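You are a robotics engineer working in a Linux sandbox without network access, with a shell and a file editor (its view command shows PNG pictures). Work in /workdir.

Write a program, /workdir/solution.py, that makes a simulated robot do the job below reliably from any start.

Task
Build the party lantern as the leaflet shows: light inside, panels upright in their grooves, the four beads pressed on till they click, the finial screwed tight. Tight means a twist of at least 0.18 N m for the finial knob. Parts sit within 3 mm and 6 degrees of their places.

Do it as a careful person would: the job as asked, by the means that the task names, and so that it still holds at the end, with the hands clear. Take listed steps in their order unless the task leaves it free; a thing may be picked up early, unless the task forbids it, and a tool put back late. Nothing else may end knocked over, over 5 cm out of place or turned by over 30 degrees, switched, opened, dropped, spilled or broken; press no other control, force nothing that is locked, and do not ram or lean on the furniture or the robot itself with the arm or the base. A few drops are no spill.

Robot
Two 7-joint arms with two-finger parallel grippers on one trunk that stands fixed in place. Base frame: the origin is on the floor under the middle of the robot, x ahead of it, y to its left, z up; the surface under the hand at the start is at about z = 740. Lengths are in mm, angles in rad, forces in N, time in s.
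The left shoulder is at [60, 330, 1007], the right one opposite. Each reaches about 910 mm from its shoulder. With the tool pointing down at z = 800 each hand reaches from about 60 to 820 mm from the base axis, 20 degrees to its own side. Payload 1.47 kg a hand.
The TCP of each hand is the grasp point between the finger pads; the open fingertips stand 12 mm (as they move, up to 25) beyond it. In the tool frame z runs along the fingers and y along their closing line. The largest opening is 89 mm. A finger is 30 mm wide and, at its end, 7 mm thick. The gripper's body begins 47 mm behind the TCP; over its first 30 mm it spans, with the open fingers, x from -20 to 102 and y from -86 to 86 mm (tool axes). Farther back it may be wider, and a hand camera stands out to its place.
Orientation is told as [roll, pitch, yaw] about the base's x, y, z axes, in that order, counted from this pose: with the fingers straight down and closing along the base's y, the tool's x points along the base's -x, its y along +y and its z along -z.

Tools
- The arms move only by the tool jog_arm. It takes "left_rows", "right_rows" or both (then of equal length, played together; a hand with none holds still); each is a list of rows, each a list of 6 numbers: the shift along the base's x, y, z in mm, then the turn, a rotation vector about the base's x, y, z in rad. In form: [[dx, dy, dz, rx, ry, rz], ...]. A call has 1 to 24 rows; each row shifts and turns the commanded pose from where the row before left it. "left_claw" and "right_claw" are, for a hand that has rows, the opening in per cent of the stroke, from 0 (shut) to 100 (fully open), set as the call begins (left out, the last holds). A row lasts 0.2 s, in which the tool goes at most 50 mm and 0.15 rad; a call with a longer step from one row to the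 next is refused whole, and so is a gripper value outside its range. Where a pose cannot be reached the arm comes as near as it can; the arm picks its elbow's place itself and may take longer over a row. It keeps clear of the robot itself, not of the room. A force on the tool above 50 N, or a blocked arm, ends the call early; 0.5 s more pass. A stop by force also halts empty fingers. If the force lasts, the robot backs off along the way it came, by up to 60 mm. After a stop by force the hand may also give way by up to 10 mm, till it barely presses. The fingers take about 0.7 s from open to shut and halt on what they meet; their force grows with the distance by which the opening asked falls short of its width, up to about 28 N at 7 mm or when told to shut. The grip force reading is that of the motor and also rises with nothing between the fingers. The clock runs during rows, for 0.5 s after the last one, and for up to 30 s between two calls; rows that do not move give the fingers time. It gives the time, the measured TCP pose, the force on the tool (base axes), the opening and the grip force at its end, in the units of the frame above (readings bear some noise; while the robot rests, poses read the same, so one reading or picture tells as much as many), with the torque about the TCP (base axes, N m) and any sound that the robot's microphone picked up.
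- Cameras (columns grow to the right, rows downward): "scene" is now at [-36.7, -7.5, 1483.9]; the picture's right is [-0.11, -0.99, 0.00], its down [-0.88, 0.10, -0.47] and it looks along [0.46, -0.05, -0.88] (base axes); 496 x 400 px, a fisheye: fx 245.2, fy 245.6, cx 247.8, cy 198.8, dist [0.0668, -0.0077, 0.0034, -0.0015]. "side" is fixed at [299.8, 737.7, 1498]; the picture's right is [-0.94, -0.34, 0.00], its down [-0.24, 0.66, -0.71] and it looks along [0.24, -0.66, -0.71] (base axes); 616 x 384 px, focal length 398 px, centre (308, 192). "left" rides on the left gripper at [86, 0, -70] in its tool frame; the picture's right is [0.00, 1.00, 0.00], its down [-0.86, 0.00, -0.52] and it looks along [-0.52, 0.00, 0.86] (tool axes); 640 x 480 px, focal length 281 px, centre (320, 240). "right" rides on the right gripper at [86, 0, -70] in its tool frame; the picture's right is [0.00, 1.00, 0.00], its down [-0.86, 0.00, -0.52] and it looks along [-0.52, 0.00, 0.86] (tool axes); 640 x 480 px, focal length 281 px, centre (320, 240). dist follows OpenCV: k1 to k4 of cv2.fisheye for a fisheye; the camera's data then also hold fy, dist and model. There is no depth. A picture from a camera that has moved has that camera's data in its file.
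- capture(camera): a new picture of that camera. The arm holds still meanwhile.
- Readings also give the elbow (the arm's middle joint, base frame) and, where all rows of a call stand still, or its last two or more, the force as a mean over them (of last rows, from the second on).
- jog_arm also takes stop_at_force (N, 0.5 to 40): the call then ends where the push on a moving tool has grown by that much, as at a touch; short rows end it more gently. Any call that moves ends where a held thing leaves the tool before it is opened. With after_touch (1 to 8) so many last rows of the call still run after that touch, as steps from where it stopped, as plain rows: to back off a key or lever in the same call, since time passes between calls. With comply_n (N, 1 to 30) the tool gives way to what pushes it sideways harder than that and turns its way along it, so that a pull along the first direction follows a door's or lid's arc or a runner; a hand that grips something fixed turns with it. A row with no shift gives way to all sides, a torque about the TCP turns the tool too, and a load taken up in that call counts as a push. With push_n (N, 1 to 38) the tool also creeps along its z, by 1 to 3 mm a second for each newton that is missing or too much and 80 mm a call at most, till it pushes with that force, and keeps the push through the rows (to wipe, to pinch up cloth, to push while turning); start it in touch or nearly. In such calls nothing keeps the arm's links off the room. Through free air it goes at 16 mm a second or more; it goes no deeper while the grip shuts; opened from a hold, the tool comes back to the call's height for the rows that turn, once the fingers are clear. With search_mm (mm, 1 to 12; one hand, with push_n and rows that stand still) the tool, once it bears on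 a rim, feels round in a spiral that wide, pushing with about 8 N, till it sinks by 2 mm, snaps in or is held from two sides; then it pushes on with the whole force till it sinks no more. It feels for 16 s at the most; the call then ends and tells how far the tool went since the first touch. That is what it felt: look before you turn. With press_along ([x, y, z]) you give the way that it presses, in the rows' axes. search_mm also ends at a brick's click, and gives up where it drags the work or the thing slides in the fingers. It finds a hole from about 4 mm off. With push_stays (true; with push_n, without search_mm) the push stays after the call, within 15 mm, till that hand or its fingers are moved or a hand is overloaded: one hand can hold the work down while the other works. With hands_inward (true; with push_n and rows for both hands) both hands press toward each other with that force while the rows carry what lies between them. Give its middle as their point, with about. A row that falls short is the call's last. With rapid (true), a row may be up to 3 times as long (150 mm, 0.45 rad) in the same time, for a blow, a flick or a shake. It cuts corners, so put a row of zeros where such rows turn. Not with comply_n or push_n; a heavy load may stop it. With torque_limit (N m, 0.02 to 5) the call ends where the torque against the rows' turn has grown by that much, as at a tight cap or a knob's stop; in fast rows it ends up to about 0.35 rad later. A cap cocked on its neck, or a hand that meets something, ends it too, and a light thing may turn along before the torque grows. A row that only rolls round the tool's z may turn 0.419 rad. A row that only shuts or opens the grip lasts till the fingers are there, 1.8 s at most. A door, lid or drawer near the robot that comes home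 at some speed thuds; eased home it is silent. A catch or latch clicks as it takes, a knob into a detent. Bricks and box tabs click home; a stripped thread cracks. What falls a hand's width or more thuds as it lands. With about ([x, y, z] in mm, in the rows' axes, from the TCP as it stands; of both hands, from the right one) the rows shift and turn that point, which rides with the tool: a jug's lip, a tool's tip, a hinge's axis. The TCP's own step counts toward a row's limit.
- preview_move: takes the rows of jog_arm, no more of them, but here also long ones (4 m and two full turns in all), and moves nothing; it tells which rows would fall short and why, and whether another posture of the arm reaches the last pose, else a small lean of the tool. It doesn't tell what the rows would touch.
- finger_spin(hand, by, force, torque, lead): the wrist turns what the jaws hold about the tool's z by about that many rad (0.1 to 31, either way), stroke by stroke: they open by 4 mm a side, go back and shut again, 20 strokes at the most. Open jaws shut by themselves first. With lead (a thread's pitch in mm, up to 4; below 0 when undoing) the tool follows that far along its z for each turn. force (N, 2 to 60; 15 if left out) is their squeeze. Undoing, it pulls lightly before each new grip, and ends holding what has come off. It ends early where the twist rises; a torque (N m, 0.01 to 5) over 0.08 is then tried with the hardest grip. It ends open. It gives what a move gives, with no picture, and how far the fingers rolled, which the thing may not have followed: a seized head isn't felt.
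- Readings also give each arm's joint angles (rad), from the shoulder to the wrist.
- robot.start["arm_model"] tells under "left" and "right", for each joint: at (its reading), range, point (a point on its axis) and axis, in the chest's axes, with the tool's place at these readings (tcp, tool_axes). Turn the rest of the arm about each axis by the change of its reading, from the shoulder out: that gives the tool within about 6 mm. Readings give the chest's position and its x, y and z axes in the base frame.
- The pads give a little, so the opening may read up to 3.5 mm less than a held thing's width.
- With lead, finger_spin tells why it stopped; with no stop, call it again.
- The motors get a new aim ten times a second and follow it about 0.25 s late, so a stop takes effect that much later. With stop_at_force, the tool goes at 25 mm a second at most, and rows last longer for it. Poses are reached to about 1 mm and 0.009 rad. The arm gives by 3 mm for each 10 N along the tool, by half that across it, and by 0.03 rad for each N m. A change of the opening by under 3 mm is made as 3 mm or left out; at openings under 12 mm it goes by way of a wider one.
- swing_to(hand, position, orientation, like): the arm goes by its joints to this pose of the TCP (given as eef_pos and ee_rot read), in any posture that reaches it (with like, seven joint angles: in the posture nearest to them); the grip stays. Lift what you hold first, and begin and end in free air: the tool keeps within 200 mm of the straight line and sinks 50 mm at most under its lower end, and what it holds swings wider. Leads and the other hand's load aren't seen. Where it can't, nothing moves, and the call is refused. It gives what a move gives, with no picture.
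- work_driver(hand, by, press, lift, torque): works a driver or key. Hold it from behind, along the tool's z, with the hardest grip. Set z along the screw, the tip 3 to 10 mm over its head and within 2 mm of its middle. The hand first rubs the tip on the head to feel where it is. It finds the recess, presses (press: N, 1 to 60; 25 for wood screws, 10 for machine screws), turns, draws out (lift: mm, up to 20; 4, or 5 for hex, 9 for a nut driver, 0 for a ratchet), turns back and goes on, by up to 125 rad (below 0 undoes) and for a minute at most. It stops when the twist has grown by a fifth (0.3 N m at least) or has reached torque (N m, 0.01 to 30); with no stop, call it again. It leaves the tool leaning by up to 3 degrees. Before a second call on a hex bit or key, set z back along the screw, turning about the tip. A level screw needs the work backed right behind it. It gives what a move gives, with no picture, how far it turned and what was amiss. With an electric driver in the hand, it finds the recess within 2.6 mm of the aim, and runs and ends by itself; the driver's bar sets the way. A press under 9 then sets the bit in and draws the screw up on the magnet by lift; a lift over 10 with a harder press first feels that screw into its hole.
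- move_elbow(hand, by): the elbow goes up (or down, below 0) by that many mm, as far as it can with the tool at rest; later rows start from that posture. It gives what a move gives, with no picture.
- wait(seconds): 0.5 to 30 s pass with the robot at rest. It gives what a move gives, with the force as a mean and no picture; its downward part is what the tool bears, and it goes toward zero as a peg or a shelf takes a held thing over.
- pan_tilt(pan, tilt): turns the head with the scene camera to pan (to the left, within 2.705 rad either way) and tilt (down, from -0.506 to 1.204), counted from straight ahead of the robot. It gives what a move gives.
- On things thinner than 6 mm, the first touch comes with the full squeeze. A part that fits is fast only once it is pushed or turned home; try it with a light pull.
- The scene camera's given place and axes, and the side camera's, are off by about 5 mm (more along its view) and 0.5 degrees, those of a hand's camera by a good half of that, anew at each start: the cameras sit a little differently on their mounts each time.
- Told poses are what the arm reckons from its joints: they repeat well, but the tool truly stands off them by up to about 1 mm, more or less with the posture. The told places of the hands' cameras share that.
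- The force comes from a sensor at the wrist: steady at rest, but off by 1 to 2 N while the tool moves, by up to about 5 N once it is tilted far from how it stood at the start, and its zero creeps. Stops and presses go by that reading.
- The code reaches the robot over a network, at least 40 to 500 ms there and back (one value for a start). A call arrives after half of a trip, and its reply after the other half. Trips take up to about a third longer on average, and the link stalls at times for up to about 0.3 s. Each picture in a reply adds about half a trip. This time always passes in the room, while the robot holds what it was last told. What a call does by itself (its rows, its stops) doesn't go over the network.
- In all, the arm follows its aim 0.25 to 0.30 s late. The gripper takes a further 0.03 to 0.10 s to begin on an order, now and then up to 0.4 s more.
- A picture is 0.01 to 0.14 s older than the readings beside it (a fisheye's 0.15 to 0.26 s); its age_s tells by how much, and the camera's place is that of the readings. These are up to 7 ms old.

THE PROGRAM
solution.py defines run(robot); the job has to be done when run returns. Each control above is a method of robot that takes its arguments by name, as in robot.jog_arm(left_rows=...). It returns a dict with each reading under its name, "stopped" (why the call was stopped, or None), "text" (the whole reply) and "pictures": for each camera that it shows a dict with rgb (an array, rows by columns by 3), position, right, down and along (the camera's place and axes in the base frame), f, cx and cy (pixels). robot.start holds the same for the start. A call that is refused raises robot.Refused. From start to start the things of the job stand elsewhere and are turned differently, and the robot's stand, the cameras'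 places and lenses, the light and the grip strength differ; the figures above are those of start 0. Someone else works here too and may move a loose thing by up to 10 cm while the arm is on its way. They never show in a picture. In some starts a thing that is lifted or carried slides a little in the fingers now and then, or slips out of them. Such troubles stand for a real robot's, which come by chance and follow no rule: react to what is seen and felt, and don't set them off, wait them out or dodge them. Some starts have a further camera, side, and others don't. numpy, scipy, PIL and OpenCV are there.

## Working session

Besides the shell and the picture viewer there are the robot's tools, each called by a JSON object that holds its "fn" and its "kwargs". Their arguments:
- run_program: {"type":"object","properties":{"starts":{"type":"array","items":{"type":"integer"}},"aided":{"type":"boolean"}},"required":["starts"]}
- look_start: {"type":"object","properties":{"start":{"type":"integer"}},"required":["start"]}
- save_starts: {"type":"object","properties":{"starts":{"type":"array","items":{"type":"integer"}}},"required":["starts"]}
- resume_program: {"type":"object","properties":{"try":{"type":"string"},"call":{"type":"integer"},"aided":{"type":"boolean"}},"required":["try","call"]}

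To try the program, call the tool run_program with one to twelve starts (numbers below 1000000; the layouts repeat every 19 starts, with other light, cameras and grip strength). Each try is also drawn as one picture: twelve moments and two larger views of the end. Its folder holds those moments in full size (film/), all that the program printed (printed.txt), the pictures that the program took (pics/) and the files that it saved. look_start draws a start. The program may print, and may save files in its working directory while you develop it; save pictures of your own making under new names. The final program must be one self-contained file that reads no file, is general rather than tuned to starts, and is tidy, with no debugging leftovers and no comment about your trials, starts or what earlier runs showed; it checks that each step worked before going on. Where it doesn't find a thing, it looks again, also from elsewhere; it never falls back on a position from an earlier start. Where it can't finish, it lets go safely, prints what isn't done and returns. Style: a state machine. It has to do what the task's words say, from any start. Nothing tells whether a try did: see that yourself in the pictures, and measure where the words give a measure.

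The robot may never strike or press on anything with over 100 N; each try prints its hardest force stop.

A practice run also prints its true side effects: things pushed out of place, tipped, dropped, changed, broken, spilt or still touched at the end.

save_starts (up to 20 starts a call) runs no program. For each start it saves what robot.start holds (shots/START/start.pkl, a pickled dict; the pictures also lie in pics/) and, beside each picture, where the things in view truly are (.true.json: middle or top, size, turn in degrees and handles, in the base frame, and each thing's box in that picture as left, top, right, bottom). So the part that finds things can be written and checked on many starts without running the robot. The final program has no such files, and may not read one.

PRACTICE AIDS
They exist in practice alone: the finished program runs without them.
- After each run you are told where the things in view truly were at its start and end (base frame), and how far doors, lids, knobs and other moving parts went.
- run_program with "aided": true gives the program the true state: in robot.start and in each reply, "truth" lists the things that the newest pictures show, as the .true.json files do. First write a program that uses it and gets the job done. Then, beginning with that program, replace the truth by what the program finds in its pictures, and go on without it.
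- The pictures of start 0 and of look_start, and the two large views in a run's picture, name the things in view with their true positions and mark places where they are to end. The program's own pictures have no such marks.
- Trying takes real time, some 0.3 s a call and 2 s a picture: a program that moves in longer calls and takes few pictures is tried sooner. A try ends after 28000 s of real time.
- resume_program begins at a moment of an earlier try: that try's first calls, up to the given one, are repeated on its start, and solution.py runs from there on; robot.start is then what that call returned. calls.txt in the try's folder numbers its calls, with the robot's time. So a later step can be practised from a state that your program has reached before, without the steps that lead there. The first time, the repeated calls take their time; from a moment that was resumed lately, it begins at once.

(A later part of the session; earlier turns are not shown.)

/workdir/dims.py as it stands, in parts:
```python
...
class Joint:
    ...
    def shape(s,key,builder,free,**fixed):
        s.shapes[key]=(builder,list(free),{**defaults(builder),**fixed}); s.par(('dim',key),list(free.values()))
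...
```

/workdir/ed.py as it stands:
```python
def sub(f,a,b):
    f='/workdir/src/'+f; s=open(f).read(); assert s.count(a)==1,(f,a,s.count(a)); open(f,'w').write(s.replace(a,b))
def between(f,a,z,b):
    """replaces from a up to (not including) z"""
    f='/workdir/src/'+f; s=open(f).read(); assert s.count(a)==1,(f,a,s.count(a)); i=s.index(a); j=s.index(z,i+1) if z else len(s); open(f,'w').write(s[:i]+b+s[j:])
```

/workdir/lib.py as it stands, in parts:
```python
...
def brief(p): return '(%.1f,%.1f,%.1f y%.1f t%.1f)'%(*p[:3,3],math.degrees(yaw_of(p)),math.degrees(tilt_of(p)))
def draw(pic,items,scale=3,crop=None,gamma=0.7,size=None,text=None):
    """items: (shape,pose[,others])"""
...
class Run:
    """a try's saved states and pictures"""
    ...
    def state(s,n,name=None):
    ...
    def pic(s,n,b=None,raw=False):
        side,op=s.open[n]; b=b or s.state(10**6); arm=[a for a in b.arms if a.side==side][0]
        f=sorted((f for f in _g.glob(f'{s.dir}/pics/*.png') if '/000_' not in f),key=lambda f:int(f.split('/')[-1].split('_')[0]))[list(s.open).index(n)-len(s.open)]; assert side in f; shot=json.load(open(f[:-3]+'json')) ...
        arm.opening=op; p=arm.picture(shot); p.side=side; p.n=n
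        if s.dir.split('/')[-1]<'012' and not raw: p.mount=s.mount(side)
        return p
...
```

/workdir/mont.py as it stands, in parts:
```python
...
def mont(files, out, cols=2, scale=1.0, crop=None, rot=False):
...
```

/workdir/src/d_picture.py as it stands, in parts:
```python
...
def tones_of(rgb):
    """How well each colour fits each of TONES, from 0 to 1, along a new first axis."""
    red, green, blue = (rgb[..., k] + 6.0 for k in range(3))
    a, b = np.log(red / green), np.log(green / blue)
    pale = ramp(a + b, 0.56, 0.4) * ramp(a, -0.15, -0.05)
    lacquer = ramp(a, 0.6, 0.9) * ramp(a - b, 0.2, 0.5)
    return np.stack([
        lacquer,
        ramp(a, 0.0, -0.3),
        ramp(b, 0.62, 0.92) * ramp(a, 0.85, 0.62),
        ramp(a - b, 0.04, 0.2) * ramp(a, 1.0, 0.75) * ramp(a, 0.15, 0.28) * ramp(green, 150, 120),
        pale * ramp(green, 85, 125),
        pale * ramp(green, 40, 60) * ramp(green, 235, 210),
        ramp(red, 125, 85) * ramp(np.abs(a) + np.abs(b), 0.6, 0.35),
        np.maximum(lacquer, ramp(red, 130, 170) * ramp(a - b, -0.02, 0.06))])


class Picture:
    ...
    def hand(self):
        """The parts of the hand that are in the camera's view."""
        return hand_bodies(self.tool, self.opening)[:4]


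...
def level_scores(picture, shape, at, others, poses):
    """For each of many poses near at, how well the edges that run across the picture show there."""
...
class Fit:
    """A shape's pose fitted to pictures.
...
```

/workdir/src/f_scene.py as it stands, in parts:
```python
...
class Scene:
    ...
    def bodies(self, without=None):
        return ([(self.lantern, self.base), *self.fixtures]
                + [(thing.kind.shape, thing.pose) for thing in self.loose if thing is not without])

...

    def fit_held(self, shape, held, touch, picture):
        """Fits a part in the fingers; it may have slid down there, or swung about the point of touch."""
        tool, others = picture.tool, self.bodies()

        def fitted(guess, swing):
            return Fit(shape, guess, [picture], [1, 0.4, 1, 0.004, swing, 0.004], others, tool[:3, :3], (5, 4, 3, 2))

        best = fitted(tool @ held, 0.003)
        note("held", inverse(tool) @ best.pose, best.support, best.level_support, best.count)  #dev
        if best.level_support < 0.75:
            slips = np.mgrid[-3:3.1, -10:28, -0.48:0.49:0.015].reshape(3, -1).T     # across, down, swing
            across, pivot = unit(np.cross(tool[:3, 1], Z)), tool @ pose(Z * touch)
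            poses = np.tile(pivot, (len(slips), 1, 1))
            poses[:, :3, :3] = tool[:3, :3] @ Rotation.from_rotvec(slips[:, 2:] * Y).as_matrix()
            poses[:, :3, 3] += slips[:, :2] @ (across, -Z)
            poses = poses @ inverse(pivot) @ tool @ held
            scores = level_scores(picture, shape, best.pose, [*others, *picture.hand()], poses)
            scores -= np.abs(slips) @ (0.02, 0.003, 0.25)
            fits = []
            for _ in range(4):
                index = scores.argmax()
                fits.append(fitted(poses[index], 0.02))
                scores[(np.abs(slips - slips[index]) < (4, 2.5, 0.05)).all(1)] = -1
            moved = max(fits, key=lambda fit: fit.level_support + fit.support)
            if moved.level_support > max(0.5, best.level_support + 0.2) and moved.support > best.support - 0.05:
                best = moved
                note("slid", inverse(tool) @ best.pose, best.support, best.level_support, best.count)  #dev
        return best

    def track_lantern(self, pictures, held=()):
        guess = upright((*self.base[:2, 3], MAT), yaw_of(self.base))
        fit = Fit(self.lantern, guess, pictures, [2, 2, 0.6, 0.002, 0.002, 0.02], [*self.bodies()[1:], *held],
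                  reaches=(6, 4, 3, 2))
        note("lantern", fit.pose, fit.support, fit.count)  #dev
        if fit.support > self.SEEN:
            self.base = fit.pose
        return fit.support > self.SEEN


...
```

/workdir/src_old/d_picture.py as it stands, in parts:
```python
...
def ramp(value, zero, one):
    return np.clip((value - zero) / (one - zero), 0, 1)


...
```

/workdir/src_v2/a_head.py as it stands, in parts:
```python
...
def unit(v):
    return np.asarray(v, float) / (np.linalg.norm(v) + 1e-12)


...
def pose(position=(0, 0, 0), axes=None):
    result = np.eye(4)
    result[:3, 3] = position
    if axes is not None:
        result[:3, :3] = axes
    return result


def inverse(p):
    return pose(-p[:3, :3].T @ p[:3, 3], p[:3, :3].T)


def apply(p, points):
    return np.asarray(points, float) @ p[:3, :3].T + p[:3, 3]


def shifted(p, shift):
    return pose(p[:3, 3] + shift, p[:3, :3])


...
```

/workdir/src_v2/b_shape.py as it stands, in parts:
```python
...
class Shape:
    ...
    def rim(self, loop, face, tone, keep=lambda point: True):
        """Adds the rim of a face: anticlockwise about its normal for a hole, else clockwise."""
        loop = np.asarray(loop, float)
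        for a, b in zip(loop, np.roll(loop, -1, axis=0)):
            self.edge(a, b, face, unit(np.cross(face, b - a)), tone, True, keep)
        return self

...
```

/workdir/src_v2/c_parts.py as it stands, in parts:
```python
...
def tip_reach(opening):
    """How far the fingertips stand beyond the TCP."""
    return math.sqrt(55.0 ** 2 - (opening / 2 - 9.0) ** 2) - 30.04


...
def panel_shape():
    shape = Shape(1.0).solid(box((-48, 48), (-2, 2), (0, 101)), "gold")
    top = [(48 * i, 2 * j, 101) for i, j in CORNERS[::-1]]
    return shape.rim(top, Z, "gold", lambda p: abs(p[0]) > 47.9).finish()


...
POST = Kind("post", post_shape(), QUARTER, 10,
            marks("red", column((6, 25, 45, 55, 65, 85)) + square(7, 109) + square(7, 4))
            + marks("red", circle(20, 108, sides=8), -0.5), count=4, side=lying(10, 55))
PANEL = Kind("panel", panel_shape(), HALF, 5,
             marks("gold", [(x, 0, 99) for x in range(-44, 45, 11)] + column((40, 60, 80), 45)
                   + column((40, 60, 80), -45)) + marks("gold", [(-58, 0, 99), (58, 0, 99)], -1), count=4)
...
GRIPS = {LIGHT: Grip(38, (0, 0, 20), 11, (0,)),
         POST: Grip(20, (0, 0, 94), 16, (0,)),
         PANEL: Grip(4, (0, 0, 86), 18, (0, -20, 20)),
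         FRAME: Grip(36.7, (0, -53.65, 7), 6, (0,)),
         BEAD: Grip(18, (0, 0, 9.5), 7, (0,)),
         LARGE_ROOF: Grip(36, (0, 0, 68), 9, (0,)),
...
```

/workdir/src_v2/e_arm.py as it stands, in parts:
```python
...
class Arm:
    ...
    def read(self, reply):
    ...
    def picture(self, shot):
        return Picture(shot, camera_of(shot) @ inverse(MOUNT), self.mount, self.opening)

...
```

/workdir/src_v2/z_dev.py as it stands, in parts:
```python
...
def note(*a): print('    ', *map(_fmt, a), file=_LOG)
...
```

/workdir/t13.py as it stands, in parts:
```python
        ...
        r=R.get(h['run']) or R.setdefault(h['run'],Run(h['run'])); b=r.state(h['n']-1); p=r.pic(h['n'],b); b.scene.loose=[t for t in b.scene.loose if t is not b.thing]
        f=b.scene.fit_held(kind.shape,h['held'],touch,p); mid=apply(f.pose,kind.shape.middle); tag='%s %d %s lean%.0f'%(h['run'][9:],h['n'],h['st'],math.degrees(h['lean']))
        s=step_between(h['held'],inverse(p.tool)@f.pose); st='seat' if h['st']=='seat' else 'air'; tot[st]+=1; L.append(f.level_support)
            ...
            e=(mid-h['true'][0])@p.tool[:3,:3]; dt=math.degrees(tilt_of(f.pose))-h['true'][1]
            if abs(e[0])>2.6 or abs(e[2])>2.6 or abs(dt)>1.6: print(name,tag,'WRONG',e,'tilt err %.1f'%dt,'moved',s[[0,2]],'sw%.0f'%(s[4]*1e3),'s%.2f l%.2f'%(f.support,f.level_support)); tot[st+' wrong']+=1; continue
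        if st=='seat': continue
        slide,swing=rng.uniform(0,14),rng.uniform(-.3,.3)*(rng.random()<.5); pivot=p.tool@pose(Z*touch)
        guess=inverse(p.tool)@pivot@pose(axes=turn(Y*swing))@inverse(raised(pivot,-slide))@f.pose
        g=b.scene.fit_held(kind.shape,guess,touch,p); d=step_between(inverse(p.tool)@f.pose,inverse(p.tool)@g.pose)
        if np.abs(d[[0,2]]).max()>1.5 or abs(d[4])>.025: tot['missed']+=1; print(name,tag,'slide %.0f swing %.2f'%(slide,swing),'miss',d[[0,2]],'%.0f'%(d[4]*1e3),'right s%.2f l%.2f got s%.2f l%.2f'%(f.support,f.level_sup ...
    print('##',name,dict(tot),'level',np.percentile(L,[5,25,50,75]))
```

```bash
cd /workdir && cat > /tmp/e.py <<'E'
import sys; sys.path.insert(0,'/workdir')
from ed import *
between('f_scene.py','    def fit_held(','    def track_lantern(','''    def fit_held(self, kind, held, picture):
        """Fits a part in the fingers; it may have slid there, and a long one may have swung."""
        tool, others, long = picture.tool, self.bodies(), kind in (POST, PANEL)

        def fitted(guess, swing):
            return Fit(kind.shape, guess, [picture], [1, 0.4, 1, 0.004, swing, 0.004], others, tool[:3, :3], (5, 4, 3, 2))

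        best = fitted(tool @ held, 0.005 * long + 1e-4)
        note("held", inverse(tool) @ best.pose, best.support, best.level_support, best.count)  #dev
        if best.level_support > 0.7 and best.support > 0.6:
            return best
        slips = np.mgrid[-3:3.1, -10:28, -0.48:0.49:0.015] if long else np.mgrid[-1:1.1, -4:13, 0:1]
        slips = slips.reshape(3, -1).T      # across, down and swing
        pivot = tool @ pose(Z * (tip_reach(picture.opening) - 10))
        poses = np.tile(pivot, (len(slips), 1, 1))
        poses[:, :3, :3] = tool[:3, :3] @ Rotation.from_rotvec(slips[:, 2:] * Y).as_matrix()
        poses[:, :3, 3] += slips[:, :2] @ (unit(np.cross(tool[:3, 1], Z)), -Z)
        poses = poses @ inverse(pivot) @ tool @ held
        scores = level_scores(picture, kind.shape, best.pose, [*others, *picture.hand()], poses)
        scores -= np.abs(slips) @ (0.02, 0.003, 0.25)
        least = best.level_support + best.support + 0.2
        for allowed in (slips[:, 2] ** 2 < 1e-6, True)[:1 + long]:
            for _ in range(3):
                index = np.where(allowed, scores, -1).argmax()
                fit = fitted(poses[index], 0.02 if allowed is True else 0.005 * long + 1e-4)
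                scores[(np.abs(slips - slips[index]) < (4, 2.5, 0.03)).all(1)] = -1
                if fit.level_support > 0.4 and fit.level_support + fit.support > least:
                    best, least = fit, fit.level_support + fit.support
                    note("slid", inverse(tool) @ best.pose, best.support, best.level_support, best.count)  #dev
            least = max(least, best.level_support + best.support + 0.15)
        return best

''')
s=open('/workdir/t13.py').read().replace("b.scene.fit_held(kind.shape,h['held'],touch,p)","b.scene.fit_held(kind,h['held'],p)").replace("b.scene.fit_held(kind.shape,guess,touch,p)","b.scene.fit_held(kind,guess,p)")
s=s.replace("rng.uniform(0,14),rng.uniform(-.3,.3)*(rng.random()<.5)","rng.uniform(0,14 if kind in (POST,PANEL) else 6),rng.uniform(-.3,.3)*(rng.random()<.5)*(kind in (POST,PANEL))").replace("abs(dt)>1.6","abs(dt)>3.1").replace("if np.abs(d[[0,2]]).max()>1.5 or abs(d[4])>.025","if abs(d[0])>1.3 or abs(d[2])>3 or abs(d[4])>.035")
open('/workdir/t13.py','w').write(s)
E
python3 /tmp/e.py
(python3 t13.py panel,light,bead 70 > /tmp/a.txt &  python3 t13.py "post,top frame,large roof,small roof,finial" 60 > /tmp/b.txt; wait); cat /tmp/a.txt /tmp/b.txt | grep -v " seat " | cut -c1-140
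```

```text
panel 10 208 line_up lean0 slide 10 swing 0.02 miss [-1.06  4.8 ] 15 right s0.83 l0.51 got s0.87 l0.53
panel 11 188 line_up lean0 slide 5 swing 0.04 miss [ 3.92 -2.17] 40 right s0.62 l0.55 got s0.51 l0.15
panel 11 251 line_up lean0 WRONG [-2.28  0.56  5.47] tilt err -1.0 moved [-6.38  4.48] sw-43 s0.64 l0.43
panel 11 263 line_up lean0 WRONG [-1.29  0.54  5.69] tilt err -2.2 moved [-26.2   -4.77] sw-363 s0.63 l0.64
panel 13 241 grasp lean0 slide 6 swing -0.18 miss [-1.47  5.56] 18 right s0.79 l0.45 got s0.90 l0.51
panel 15 185 line_up lean0 slide 6 swing 0.27 miss [-1.18  5.64] 20 right s0.83 l0.53 got s0.82 l0.57
panel 17 226 line_up lean0 WRONG [ 1.61  0.52 -2.98] tilt err 0.0 moved [-0.05 15.05] sw0 s0.81 l0.51
panel 5 219 line_up lean0 slide 11 swing 0.04 miss [-0.86  3.39] 8 right s0.84 l0.53 got s0.87 l0.53
panel 7 205 grasp lean0 WRONG [-6.76  1.31  4.24] tilt err 3.3 moved [-7.38  4.01] sw-56 s0.90 l0.45
## panel {'air': 59, 'seat': 41, 'seat wrong': 9, 'missed': 5, 'air wrong': 4} level [0.1  0.47 0.54 0.63]
## light {'air': 26, 'seat': 12} level [0.58 0.65 0.73 0.83]
bead 1 274 line_up lean0 slide 4 swing 0.00 miss [ 1.43 -1.8 ] -0 right s0.77 l0.64 got s0.75 l0.64
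bead 1 332 line_up lean0 slide 4 swing 0.00 miss [ 1.69 -2.19] 0 right s0.71 l0.58 got s0.70 l0.62
bead 13 318 grasp lean0 slide 4 swing 0.00 miss [ 1.63 -1.92] -0 right s0.71 l0.69 got s0.63 l0.67
bead 13 320 line_up lean0 slide 5 swing -0.00 miss [ 1.92 -2.28] -0 right s0.70 l0.73 got s0.67 l0.67
bead 13 344 grasp lean0 slide 6 swing 0.00 miss [ 1.67 -1.84] -0 right s0.66 l0.60 got s0.65 l0.64
bead 13 410 grasp lean0 slide 4 swing -0.00 miss [ 1.45 -1.63] -0 right s0.78 l0.79 got s0.77 l0.79
bead 15 295 grasp lean10 slide 4 swing 0.00 miss [ 1.76 -1.99] -0 right s0.69 l0.80 got s0.65 l0.80
bead 15 329 line_up lean0 slide 5 swing -0.00 miss [ 1.32 -1.72] -0 right s0.78 l0.74 got s0.72 l0.68
bead 16 280 grasp lean10 slide 4 swing -0.00 miss [ 1.49 -1.79] -0 right s0.73 l0.65 got s0.67 l0.60
bead 16 282 line_up lean10 slide 4 swing -0.00 miss [ 1.39 -1.58] -0 right s0.85 l0.75 got s0.79 l0.74
bead 16 326 grasp lean0 slide 5 swing 0.00 miss [ 1.82 -2.17] -0 right s0.79 l0.68 got s0.70 l0.70
bead 16 328 line_up lean0 slide 3 swing -0.00 miss [ 1.33 -1.6 ] -0 right s0.72 l0.65 got s0.68 l0.64
bead 16 349 grasp lean0 slide 4 swing 0.00 miss [ 1.63 -1.83] -0 right s0.81 l0.83 got s0.76 l0.88
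bead 17 299 line_up lean0 slide 5 swing -0.00 miss [ 2.16 -3.11] 0 right s0.71 l0.61 got s0.63 l0.52
bead 17 331 grasp lean0 slide 5 swing 0.00 miss [-1.4   1.65] -0 right s0.68 l0.69 got s0.77 l0.71
bead 17 400 line_up lean0 slide 4 swing -0.00 miss [ 1.42 -1.79] -0 right s0.68 l0.60 got s0.64 l0.54
bead 7 253 grasp lean0 slide 5 swing 0.00 miss [ 1.84 -2.31] -0 right s0.72 l0.64 got s0.73 l0.72
bead 7 286 grasp lean0 slide 4 swing -0.00 miss [ 1.6  -2.08] 0 right s0.74 l0.58 got s0.70 l0.62
bead 7 355 set_down lean60 slide 4 swing 0.00 miss [ 1.77 -1.85] 0 right s0.73 l0.68 got s0.63 l0.61
bead 8 328 grasp lean0 slide 4 swing 0.00 miss [ 1.49 -1.82] -0 right s0.76 l0.67 got s0.68 l0.75
## bead {'air': 67, 'seat': 34, 'missed': 20} level [0.58 0.62 0.67 0.7 ]
post 10 83 line_up lean0 slide 14 swing 0.00 miss [ -1.16 -13.3 ] -1 right s0.69 l0.23 got s0.57 l0.03
post 10 102 line_up lean0 WRONG [ -3.1   -0.13 -11.6 ] tilt err 0.0 moved [-0.18 -0.15] sw1 s0.48 l0.02
post 11 163 grasp lean0 WRONG [-3.64  0.02 -1.17] tilt err 0.4 moved [ 0.17 -0.99] sw-1 s0.68 l0.14
post 13 124 line_up lean0 slide 3 swing 0.23 miss [16.95 -5.04] 226 right s0.60 l0.29 got s0.14 l0.00
## post {'air': 45, 'seat': 15, 'missed': 2, 'air wrong': 2, 'seat wrong': 5} level [0.13 0.45 0.64 0.73]
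## top frame {'air': 23, 'seat': 11} level [0.64 0.71 0.74 0.79]
## large roof {'air': 12, 'seat': 5} level [0.6  0.7  0.75 0.88]
## small roof {'air': 10, 'seat': 5} level [0.49 0.57 0.68 0.74]
finial 15 437 set_down lean70 slide 6 swing 0.00 miss [ 2.8 -2.5] 0 right s0.73 l0.46 got s0.70 l0.48
finial 17 476 set_down lean90 slide 4 swing 0.00 miss [ 2.22 -1.96] 0 right s0.77 l0.58 got s0.76 l0.67
## finial {'air': 20, 'seat': 6, 'missed': 2} level [0.36 0.47 0.72 0.78]
```

```bash
cd /workdir && cat > t14.py <<'E'
from lib import *
K={k.name:k for k in GRIPS}; H=pickle.load(open('/tmp/held2.pkl','rb')); ims=[]
for a in sys.argv[1:]:
    s,n=a.split(':'); h=[h for h in H if h['run']=='011_start'+s and h['n']==int(n)][0]; kind=K[h['kind']]
    r=Run(h['run']); b=r.state(h['n']-1); p=r.pic(h['n'],b); b.scene.loose=[t for t in b.scene.loose if t is not b.thing]
    at=p.tool@h['held']; at=shifted(at,h['true'][0]-apply(at,kind.shape.middle)+p.tool[:3,0]*.7)
    f=Fit(kind.shape,at,[p],[1,1,.5,.004,.004,.004],b.scene.bodies(),p.tool[:3,:3],(5,4,3,2)); print(a,h['line'],brief(inverse(p.tool)@f.pose),brief(h['held']),'%.2f %.2f'%(f.support,f.level_support))
    ims.append(draw(p,[(kind.shape,f.pose)],crop=[255,110,385,460],scale=2.2,text=a))
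mont(ims,'v/a.png',len(ims))
E
python3 t14.py 10:83 10:102 11:163 7:205 17:226 10:208
```

```text
10:83 held (-0.8,1.0,105.7 y-0.0 t0.7) 0.61 0.19 166 (0.2,0.4,104.4 y-18.4 t179.5) (0.0,0.0,103.3 y0.0 t179.8) 0.61 0.23
10:102 held (-0.5,0.5,102.5 y-0.0 t0.4) 0.45 0.02 163 (3.0,0.0,114.8 y40.1 t179.9) (0.0,0.0,102.7 y0.0 t180.0) 0.56 0.10
11:163 held (0.4,1.1,103.3 y0.1 t0.2) 0.70 0.17 204 (2.8,-0.5,103.9 y136.3 t179.5) (0.0,0.0,102.9 y0.0 t179.9) 0.76 0.31
7:205 held (1.6,1.0,92.8 y-0.6 t0.7) 0.80 0.49 191 (1.8,0.0,92.5 y111.2 t180.0) (0.0,0.0,92.7 y0.0 t180.0) 0.83 0.53
17:226 held (-1.6,-0.4,110.4 y0.2 t0.3) 0.88 0.52 171 (-1.1,-0.1,110.7 y-17.6 t179.7) (0.0,0.0,92.6 y0.0 t179.9) 0.83 0.43
10:208 held (-2.5,0.0,94.9 y0.0 t0.2) 0.66 0.23 233 (-2.1,-0.1,97.7 y-37.9 t179.7) (0.0,0.0,92.3 y0.0 t179.7) 0.80 0.27
```

View /workdir/v/a.png

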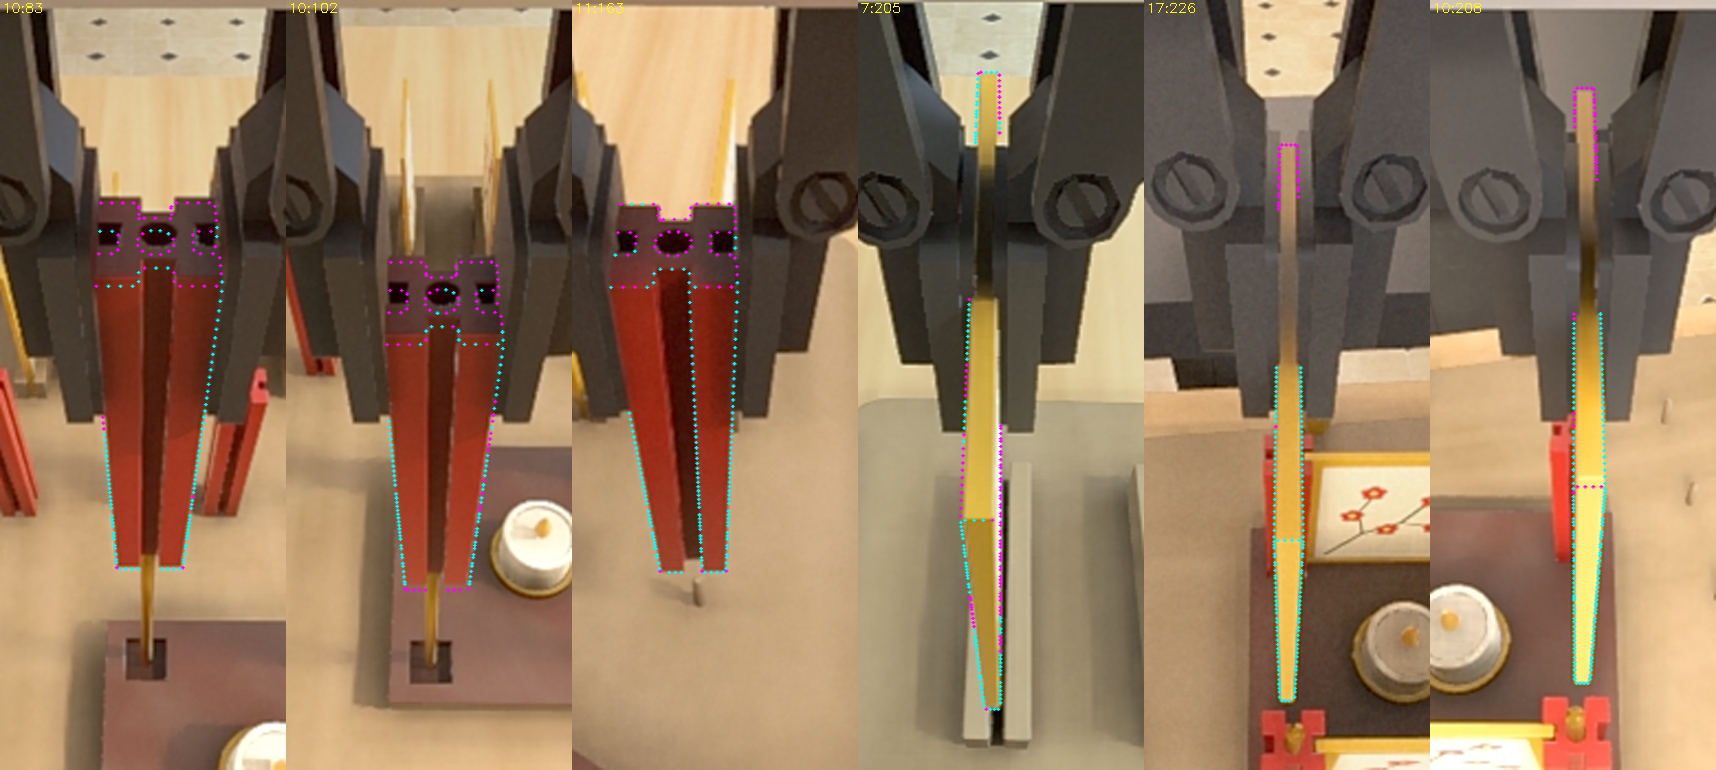

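```bash
cd /workdir && cat > /tmp/e.py <<'E'
import sys; sys.path.insert(0,'/workdir')
from ed import *
sub('d_picture.py','''    lacquer = ramp(a, 0.6, 0.9) * ramp(a - b, 0.2, 0.5)
    return np.stack([
        lacquer,''','''    return np.stack([
        ramp(a, 0.6, 0.9) * ramp(a - b, 0.2, 0.5),''')
sub('d_picture.py','''        np.maximum(lacquer, ramp(red, 130, 170) * ramp(a - b, -0.02, 0.06))])''','''        np.ones_like(a)])       # a gleaming face mirrors any colour''')
sub('c_parts.py','''(0, 101)), "gold")
    top''','''(0, 101)), "gold", lambda p: p[2] < 101 or abs(p[0]) < 48)
    top''')
sub('c_parts.py','return shape.rim(top, Z, "gold", lambda p','return shape.rim(top, Z, "gleam", lambda p')
E
python3 /tmp/e.py
(python3 t13.py panel 200 > /tmp/a.txt &  python3 t13.py "post" 180 > /tmp/b.txt; wait); cat /tmp/a.txt /tmp/b.txt | grep -v " seat " | cut -c1-140
```

```text
panel 0 143 grasp lean0 slide 9 swing -0.14 miss [-10.8  -10.46] -140 right s0.81 l0.64 got s0.51 l0.29
panel 0 166 line_up lean0 slide 13 swing 0.19 miss [  7.14 -20.12] 142 right s0.83 l0.77 got s0.50 l0.68
panel 1 167 grasp lean0 slide 10 swing -0.07 miss [-4.5  16.35] -67 right s0.75 l0.63 got s0.69 l0.50
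panel 10 168 grasp lean30 slide 3 swing 0.23 miss [ 10.55 -16.87] 224 right s0.66 l0.67 got s0.49 l0.00
panel 10 190 grasp lean0 slide 11 swing -0.16 miss [ 0.72 -6.88] -27 right s0.70 l0.60 got s0.64 l0.47
panel 11 230 grasp lean0 slide 13 swing 0.28 miss [-1.79  0.78] -10 right s0.69 l0.69 got s0.69 l0.61
panel 11 251 line_up lean0 slide 12 swing -0.01 miss [-2.87  1.22] -16 right s0.60 l0.53 got s0.65 l0.59
panel 11 263 line_up lean0 WRONG [-2.04  0.55  6.02] tilt err -1.6 moved [-27.47  -4.64] sw-374 s0.63 l0.72
panel 11 273 line_up lean0 WRONG [-2.78  2.09 33.11] tilt err -11.4 moved [-29.22  18.86] sw-359 s0.54 l0.49
panel 13 223 line_up lean0 slide 1 swing 0.20 miss [10.12 12.29] 137 right s0.80 l0.64 got s0.81 l0.66
panel 15 161 line_up lean0 slide 11 swing 0.04 miss [ 8.28 13.47] 130 right s0.90 l0.72 got s0.76 l0.70
panel 15 203 grasp lean0 slide 6 swing 0.25 miss [  3.55 -12.32] 67 right s0.89 l0.74 got s0.45 l0.55
panel 15 226 grasp lean0 slide 0 swing -0.08 miss [-5.7  19.49] -79 right s0.87 l0.75 got s0.76 l0.58
panel 16 146 line_up lean0 slide 1 swing -0.07 miss [-7.43 -1.95] -66 right s0.98 l0.78 got s0.84 l0.58
panel 17 157 grasp lean0 slide 9 swing 0.13 miss [ 7.41 15.37] 130 right s0.89 l0.64 got s0.67 l0.45
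panel 18 180 grasp lean0 slide 11 swing 0.25 miss [ 15.4  -11.53] 251 right s0.94 l0.68 got s0.56 l0.37
panel 18 254 line_up lean0 slide 9 swing 0.25 miss [ 2.88 -9.54] 67 right s0.92 l0.74 got s0.60 l0.53
panel 18 274 line_up lean0 slide 14 swing 0.17 miss [  6.62 -16.59] 167 right s0.94 l0.75 got s0.79 l0.57
panel 18 277 line_up lean0 slide 6 swing 0.23 miss [ 1.52 -4.05] 30 right s0.94 l0.75 got s0.73 l0.55
panel 18 298 line_up lean0 slide 5 swing 0.18 miss [-0.05  4.08] 31 right s0.93 l0.57 got s0.93 l0.62
panel 5 200 line_up lean0 slide 10 swing 0.21 miss [ 17.39 -12.28] 251 right s0.85 l0.72 got s0.56 l0.57
panel 7 187 line_up lean0 slide 5 swing -0.20 miss [-1.59  0.84] -8 right s0.90 l0.68 got s0.89 l0.52
panel 8 158 line_up lean0 slide 10 swing -0.10 miss [ 8.1  13.46] 124 right s0.90 l0.59 got s0.79 l0.66
## panel {'air': 118, 'missed': 21, 'seat': 81, 'seat wrong': 12, 'air wrong': 2} level [0.47 0.57 0.67 0.73]
post 10 119 line_up lean0 WRONG [-2.72  0.19  2.5 ] tilt err -0.4 moved [-0.02 12.05] sw-1 s0.85 l0.78
post 13 124 line_up lean0 WRONG [-2.65  1.4   2.94] tilt err -0.6 moved [-1.38  4.37] sw-3 s0.92 l0.87
post 13 127 line_up lean0 WRONG [-2.65  1.23  2.16] tilt err -0.9 moved [-1.36  4.32] sw-4 s0.92 l0.86
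## post {'air': 120, 'seat': 60, 'seat wrong': 5, 'air wrong': 3} level [0.72 0.81 0.87 0.92]
```

```bash
cd /workdir && cat > /tmp/e.py <<'E'
import sys; sys.path.insert(0,'/workdir')
from ed import *
between('f_scene.py','    def fit_held(','    def track_lantern(','''    def fit_held(self, kind, held, picture):
        """Fits a part in the fingers; it may have slid there, and a long one may have swung."""
        tool, others, long = picture.tool, self.bodies(), kind in (POST, PANEL)

        def fitted(guess, swing):
            spread = [1, 0.4, 1, 0.004, swing if long else 1e-4, 0.004]
            return Fit(kind.shape, guess, [picture], spread, others, tool[:3, :3], (5, 4, 3, 2))

        still = fitted(tool @ held, 0.005)
        note("held", inverse(tool) @ still.pose, still.support, still.level_support, still.count)  #dev
        if still.support + still.level_support > 1.45:
            return still
        slips = np.mgrid[-3:3.1, -10:28, -0.48:0.49:0.015] if long else np.mgrid[-1:1.1, -4:13, 0:1]
        slips = slips.reshape(3, -1).T      # across, down and swing
        pivot = tool @ pose(Z * (tip_reach(picture.opening) - 10))
        poses = np.tile(pivot, (len(slips), 1, 1))
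        poses[:, :3, :3] = tool[:3, :3] @ Rotation.from_rotvec(slips[:, 2:] * Y).as_matrix()
        poses[:, :3, 3] += slips[:, :2] @ (unit(np.cross(tool[:3, 1], Z)), -Z)
        poses = poses @ inverse(pivot) @ tool @ held
        scores = level_scores(picture, kind.shape, still.pose, [*others, *picture.hand()], poses)
        scores -= np.abs(slips) @ (0.02, 0.003, 0.25)
        fits = [(0.0, still)]
        for straight in [True] * 3 + [False] * 12 * long:
            index = np.where(straight & (np.abs(slips[:, 2]) > 1e-6), -2, scores).argmax()
            fits.append((0.12 if straight else 0.22, fitted(poses[index], 0.005 if straight else 0.02)))
            scores[(np.abs(slips - slips[index]) < (4, 2.5, 0.03)).all(1)] = -1
        best = max(fits, key=lambda item: item[1].support + item[1].level_support - item[0])[1]
        if best is not still: note("slid", inverse(tool) @ best.pose, best.support, best.level_support, best.count)  #dev
        return best

''')
E
python3 /tmp/e.py
(python3 t13.py panel 200 > /tmp/a.txt &  python3 t13.py "post,light,top frame,large roof,small roof,bead,finial" 60 > /tmp/b.txt; wait); cat /tmp/a.txt | cut -c1-140;  grep -E "##|WRONG" /tmp/b.txt | cut -c1-140
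```

```text
panel 10 168 grasp lean30 slide 3 swing 0.23 miss [ 10.57 -16.88] 224 right s0.66 l0.67 got s0.49 l0.00
panel 10 201 seat lean0 WRONG [ 0.35 -1.62  1.44] tilt err 6.9 moved [-8.2   6.35] sw-109 s0.56 l0.57
panel 10 243 grasp lean0 slide 6 swing 0.27 miss [ 0.51 -3.01] -10 right s0.81 l0.68 got s0.79 l0.74
panel 11 251 line_up lean0 WRONG [-3.87  0.78  2.33] tilt err 1.7 moved [-10.29   1.18] sw-89 s0.67 l0.59
panel 11 254 seat lean0 WRONG [ 2.87  0.4  -1.73] tilt err -1.8 moved [-0.8  -3.24] sw-40 s0.67 l0.62
panel 11 260 seat lean0 WRONG [-2.38  0.68  6.82] tilt err -1.3 moved [-27.22  -4.59] sw-371 s0.60 l0.67
panel 11 263 line_up lean0 WRONG [-2.04  0.55  6.02] tilt err -1.6 moved [-27.47  -4.64] sw-374 s0.63 l0.72
panel 11 267 seat lean0 WRONG [-3.7   0.51  7.43] tilt err 0.0 moved [-30.37  -4.52] sw-402 s0.62 l0.70
panel 11 270 seat lean0 WRONG [-2.3   1.49 27.18] tilt err -9.6 moved [-30.29  13.05] sw-388 s0.58 l0.50
panel 11 273 line_up lean0 WRONG [-2.42  1.56 19.09] tilt err -6.3 moved [-33.01   3.06] sw-449 s0.67 l0.45
panel 11 277 seat lean0 WRONG [-2.56  1.67 23.62] tilt err -7.7 moved [-33.07   7.21] sw-439 s0.71 l0.46
panel 11 280 seat lean0 WRONG [ 1.77  1.75 30.53] tilt err -11.3 moved [-30.41  10.4 ] sw-480 s0.55 l0.58
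panel 13 183 seat lean0 WRONG [-3.63  0.31  0.34] tilt err 1.4 moved [-2.16  0.46] sw-24 s0.94 l0.62
panel 15 206 line_up lean0 slide 6 swing 0.25 miss [ 9.87 14.24] 145 right s0.94 l0.71 got s0.80 l0.72
panel 16 172 seat lean0 WRONG [-3.    0.15  3.1 ] tilt err 3.3 moved [-4.83  2.65] sw-59 s0.81 l0.40
panel 16 206 grasp lean0 slide 14 swing -0.11 miss [-0.24  0.01] -36 right s0.88 l0.79 got s0.87 l0.61
panel 17 165 seat lean0 WRONG [-2.02 -1.02  3.32] tilt err 6.3 moved [-7.79 12.78] sw-112 s0.87 l0.57
panel 18 277 line_up lean0 slide 14 swing 0.17 miss [  6.62 -16.59] 167 right s0.94 l0.75 got s0.79 l0.57
panel 7 143 line_up lean0 slide 1 swing -0.01 miss [-1.76  0.69] -11 right s0.90 l0.65 got s0.87 l0.50
panel 8 158 line_up lean0 slide 7 swing 0.24 miss [ 7.86 13.67] 123 right s0.90 l0.57 got s0.80 l0.68
panel 8 220 grasp lean0 slide 8 swing -0.00 miss [-1.18  5.38] 17 right s0.76 l0.74 got s0.86 l0.62
## panel {'air': 118, 'seat': 81, 'missed': 8, 'seat wrong': 10, 'air wrong': 3} level [0.5  0.57 0.68 0.74]
post 11 172 seat lean0 WRONG [-3.03  0.45  2.54] tilt err 0.3 moved [0.45 2.89] sw0 s0.89 l0.87
post 13 124 line_up lean0 WRONG [-2.66  1.4   2.95] tilt err -0.6 moved [-1.38  4.38] sw-2 s0.92 l0.87
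## post {'air': 45, 'seat': 15, 'seat wrong': 1, 'air wrong': 1} level [0.76 0.82 0.88 0.91]
## light {'air': 26, 'seat': 12} level [0.58 0.65 0.73 0.83]
## top frame {'air': 23, 'seat': 11} level [0.64 0.71 0.74 0.79]
## large roof {'air': 12, 'seat': 5} level [0.6  0.7  0.75 0.88]
## small roof {'air': 10, 'seat': 5} level [0.49 0.57 0.68 0.74]
## bead {'air': 67, 'seat': 34, 'missed': 13} level [0.58 0.62 0.67 0.7 ]
## finial {'air': 20, 'missed': 4, 'seat': 6} level [0.36 0.47 0.73 0.78]
```

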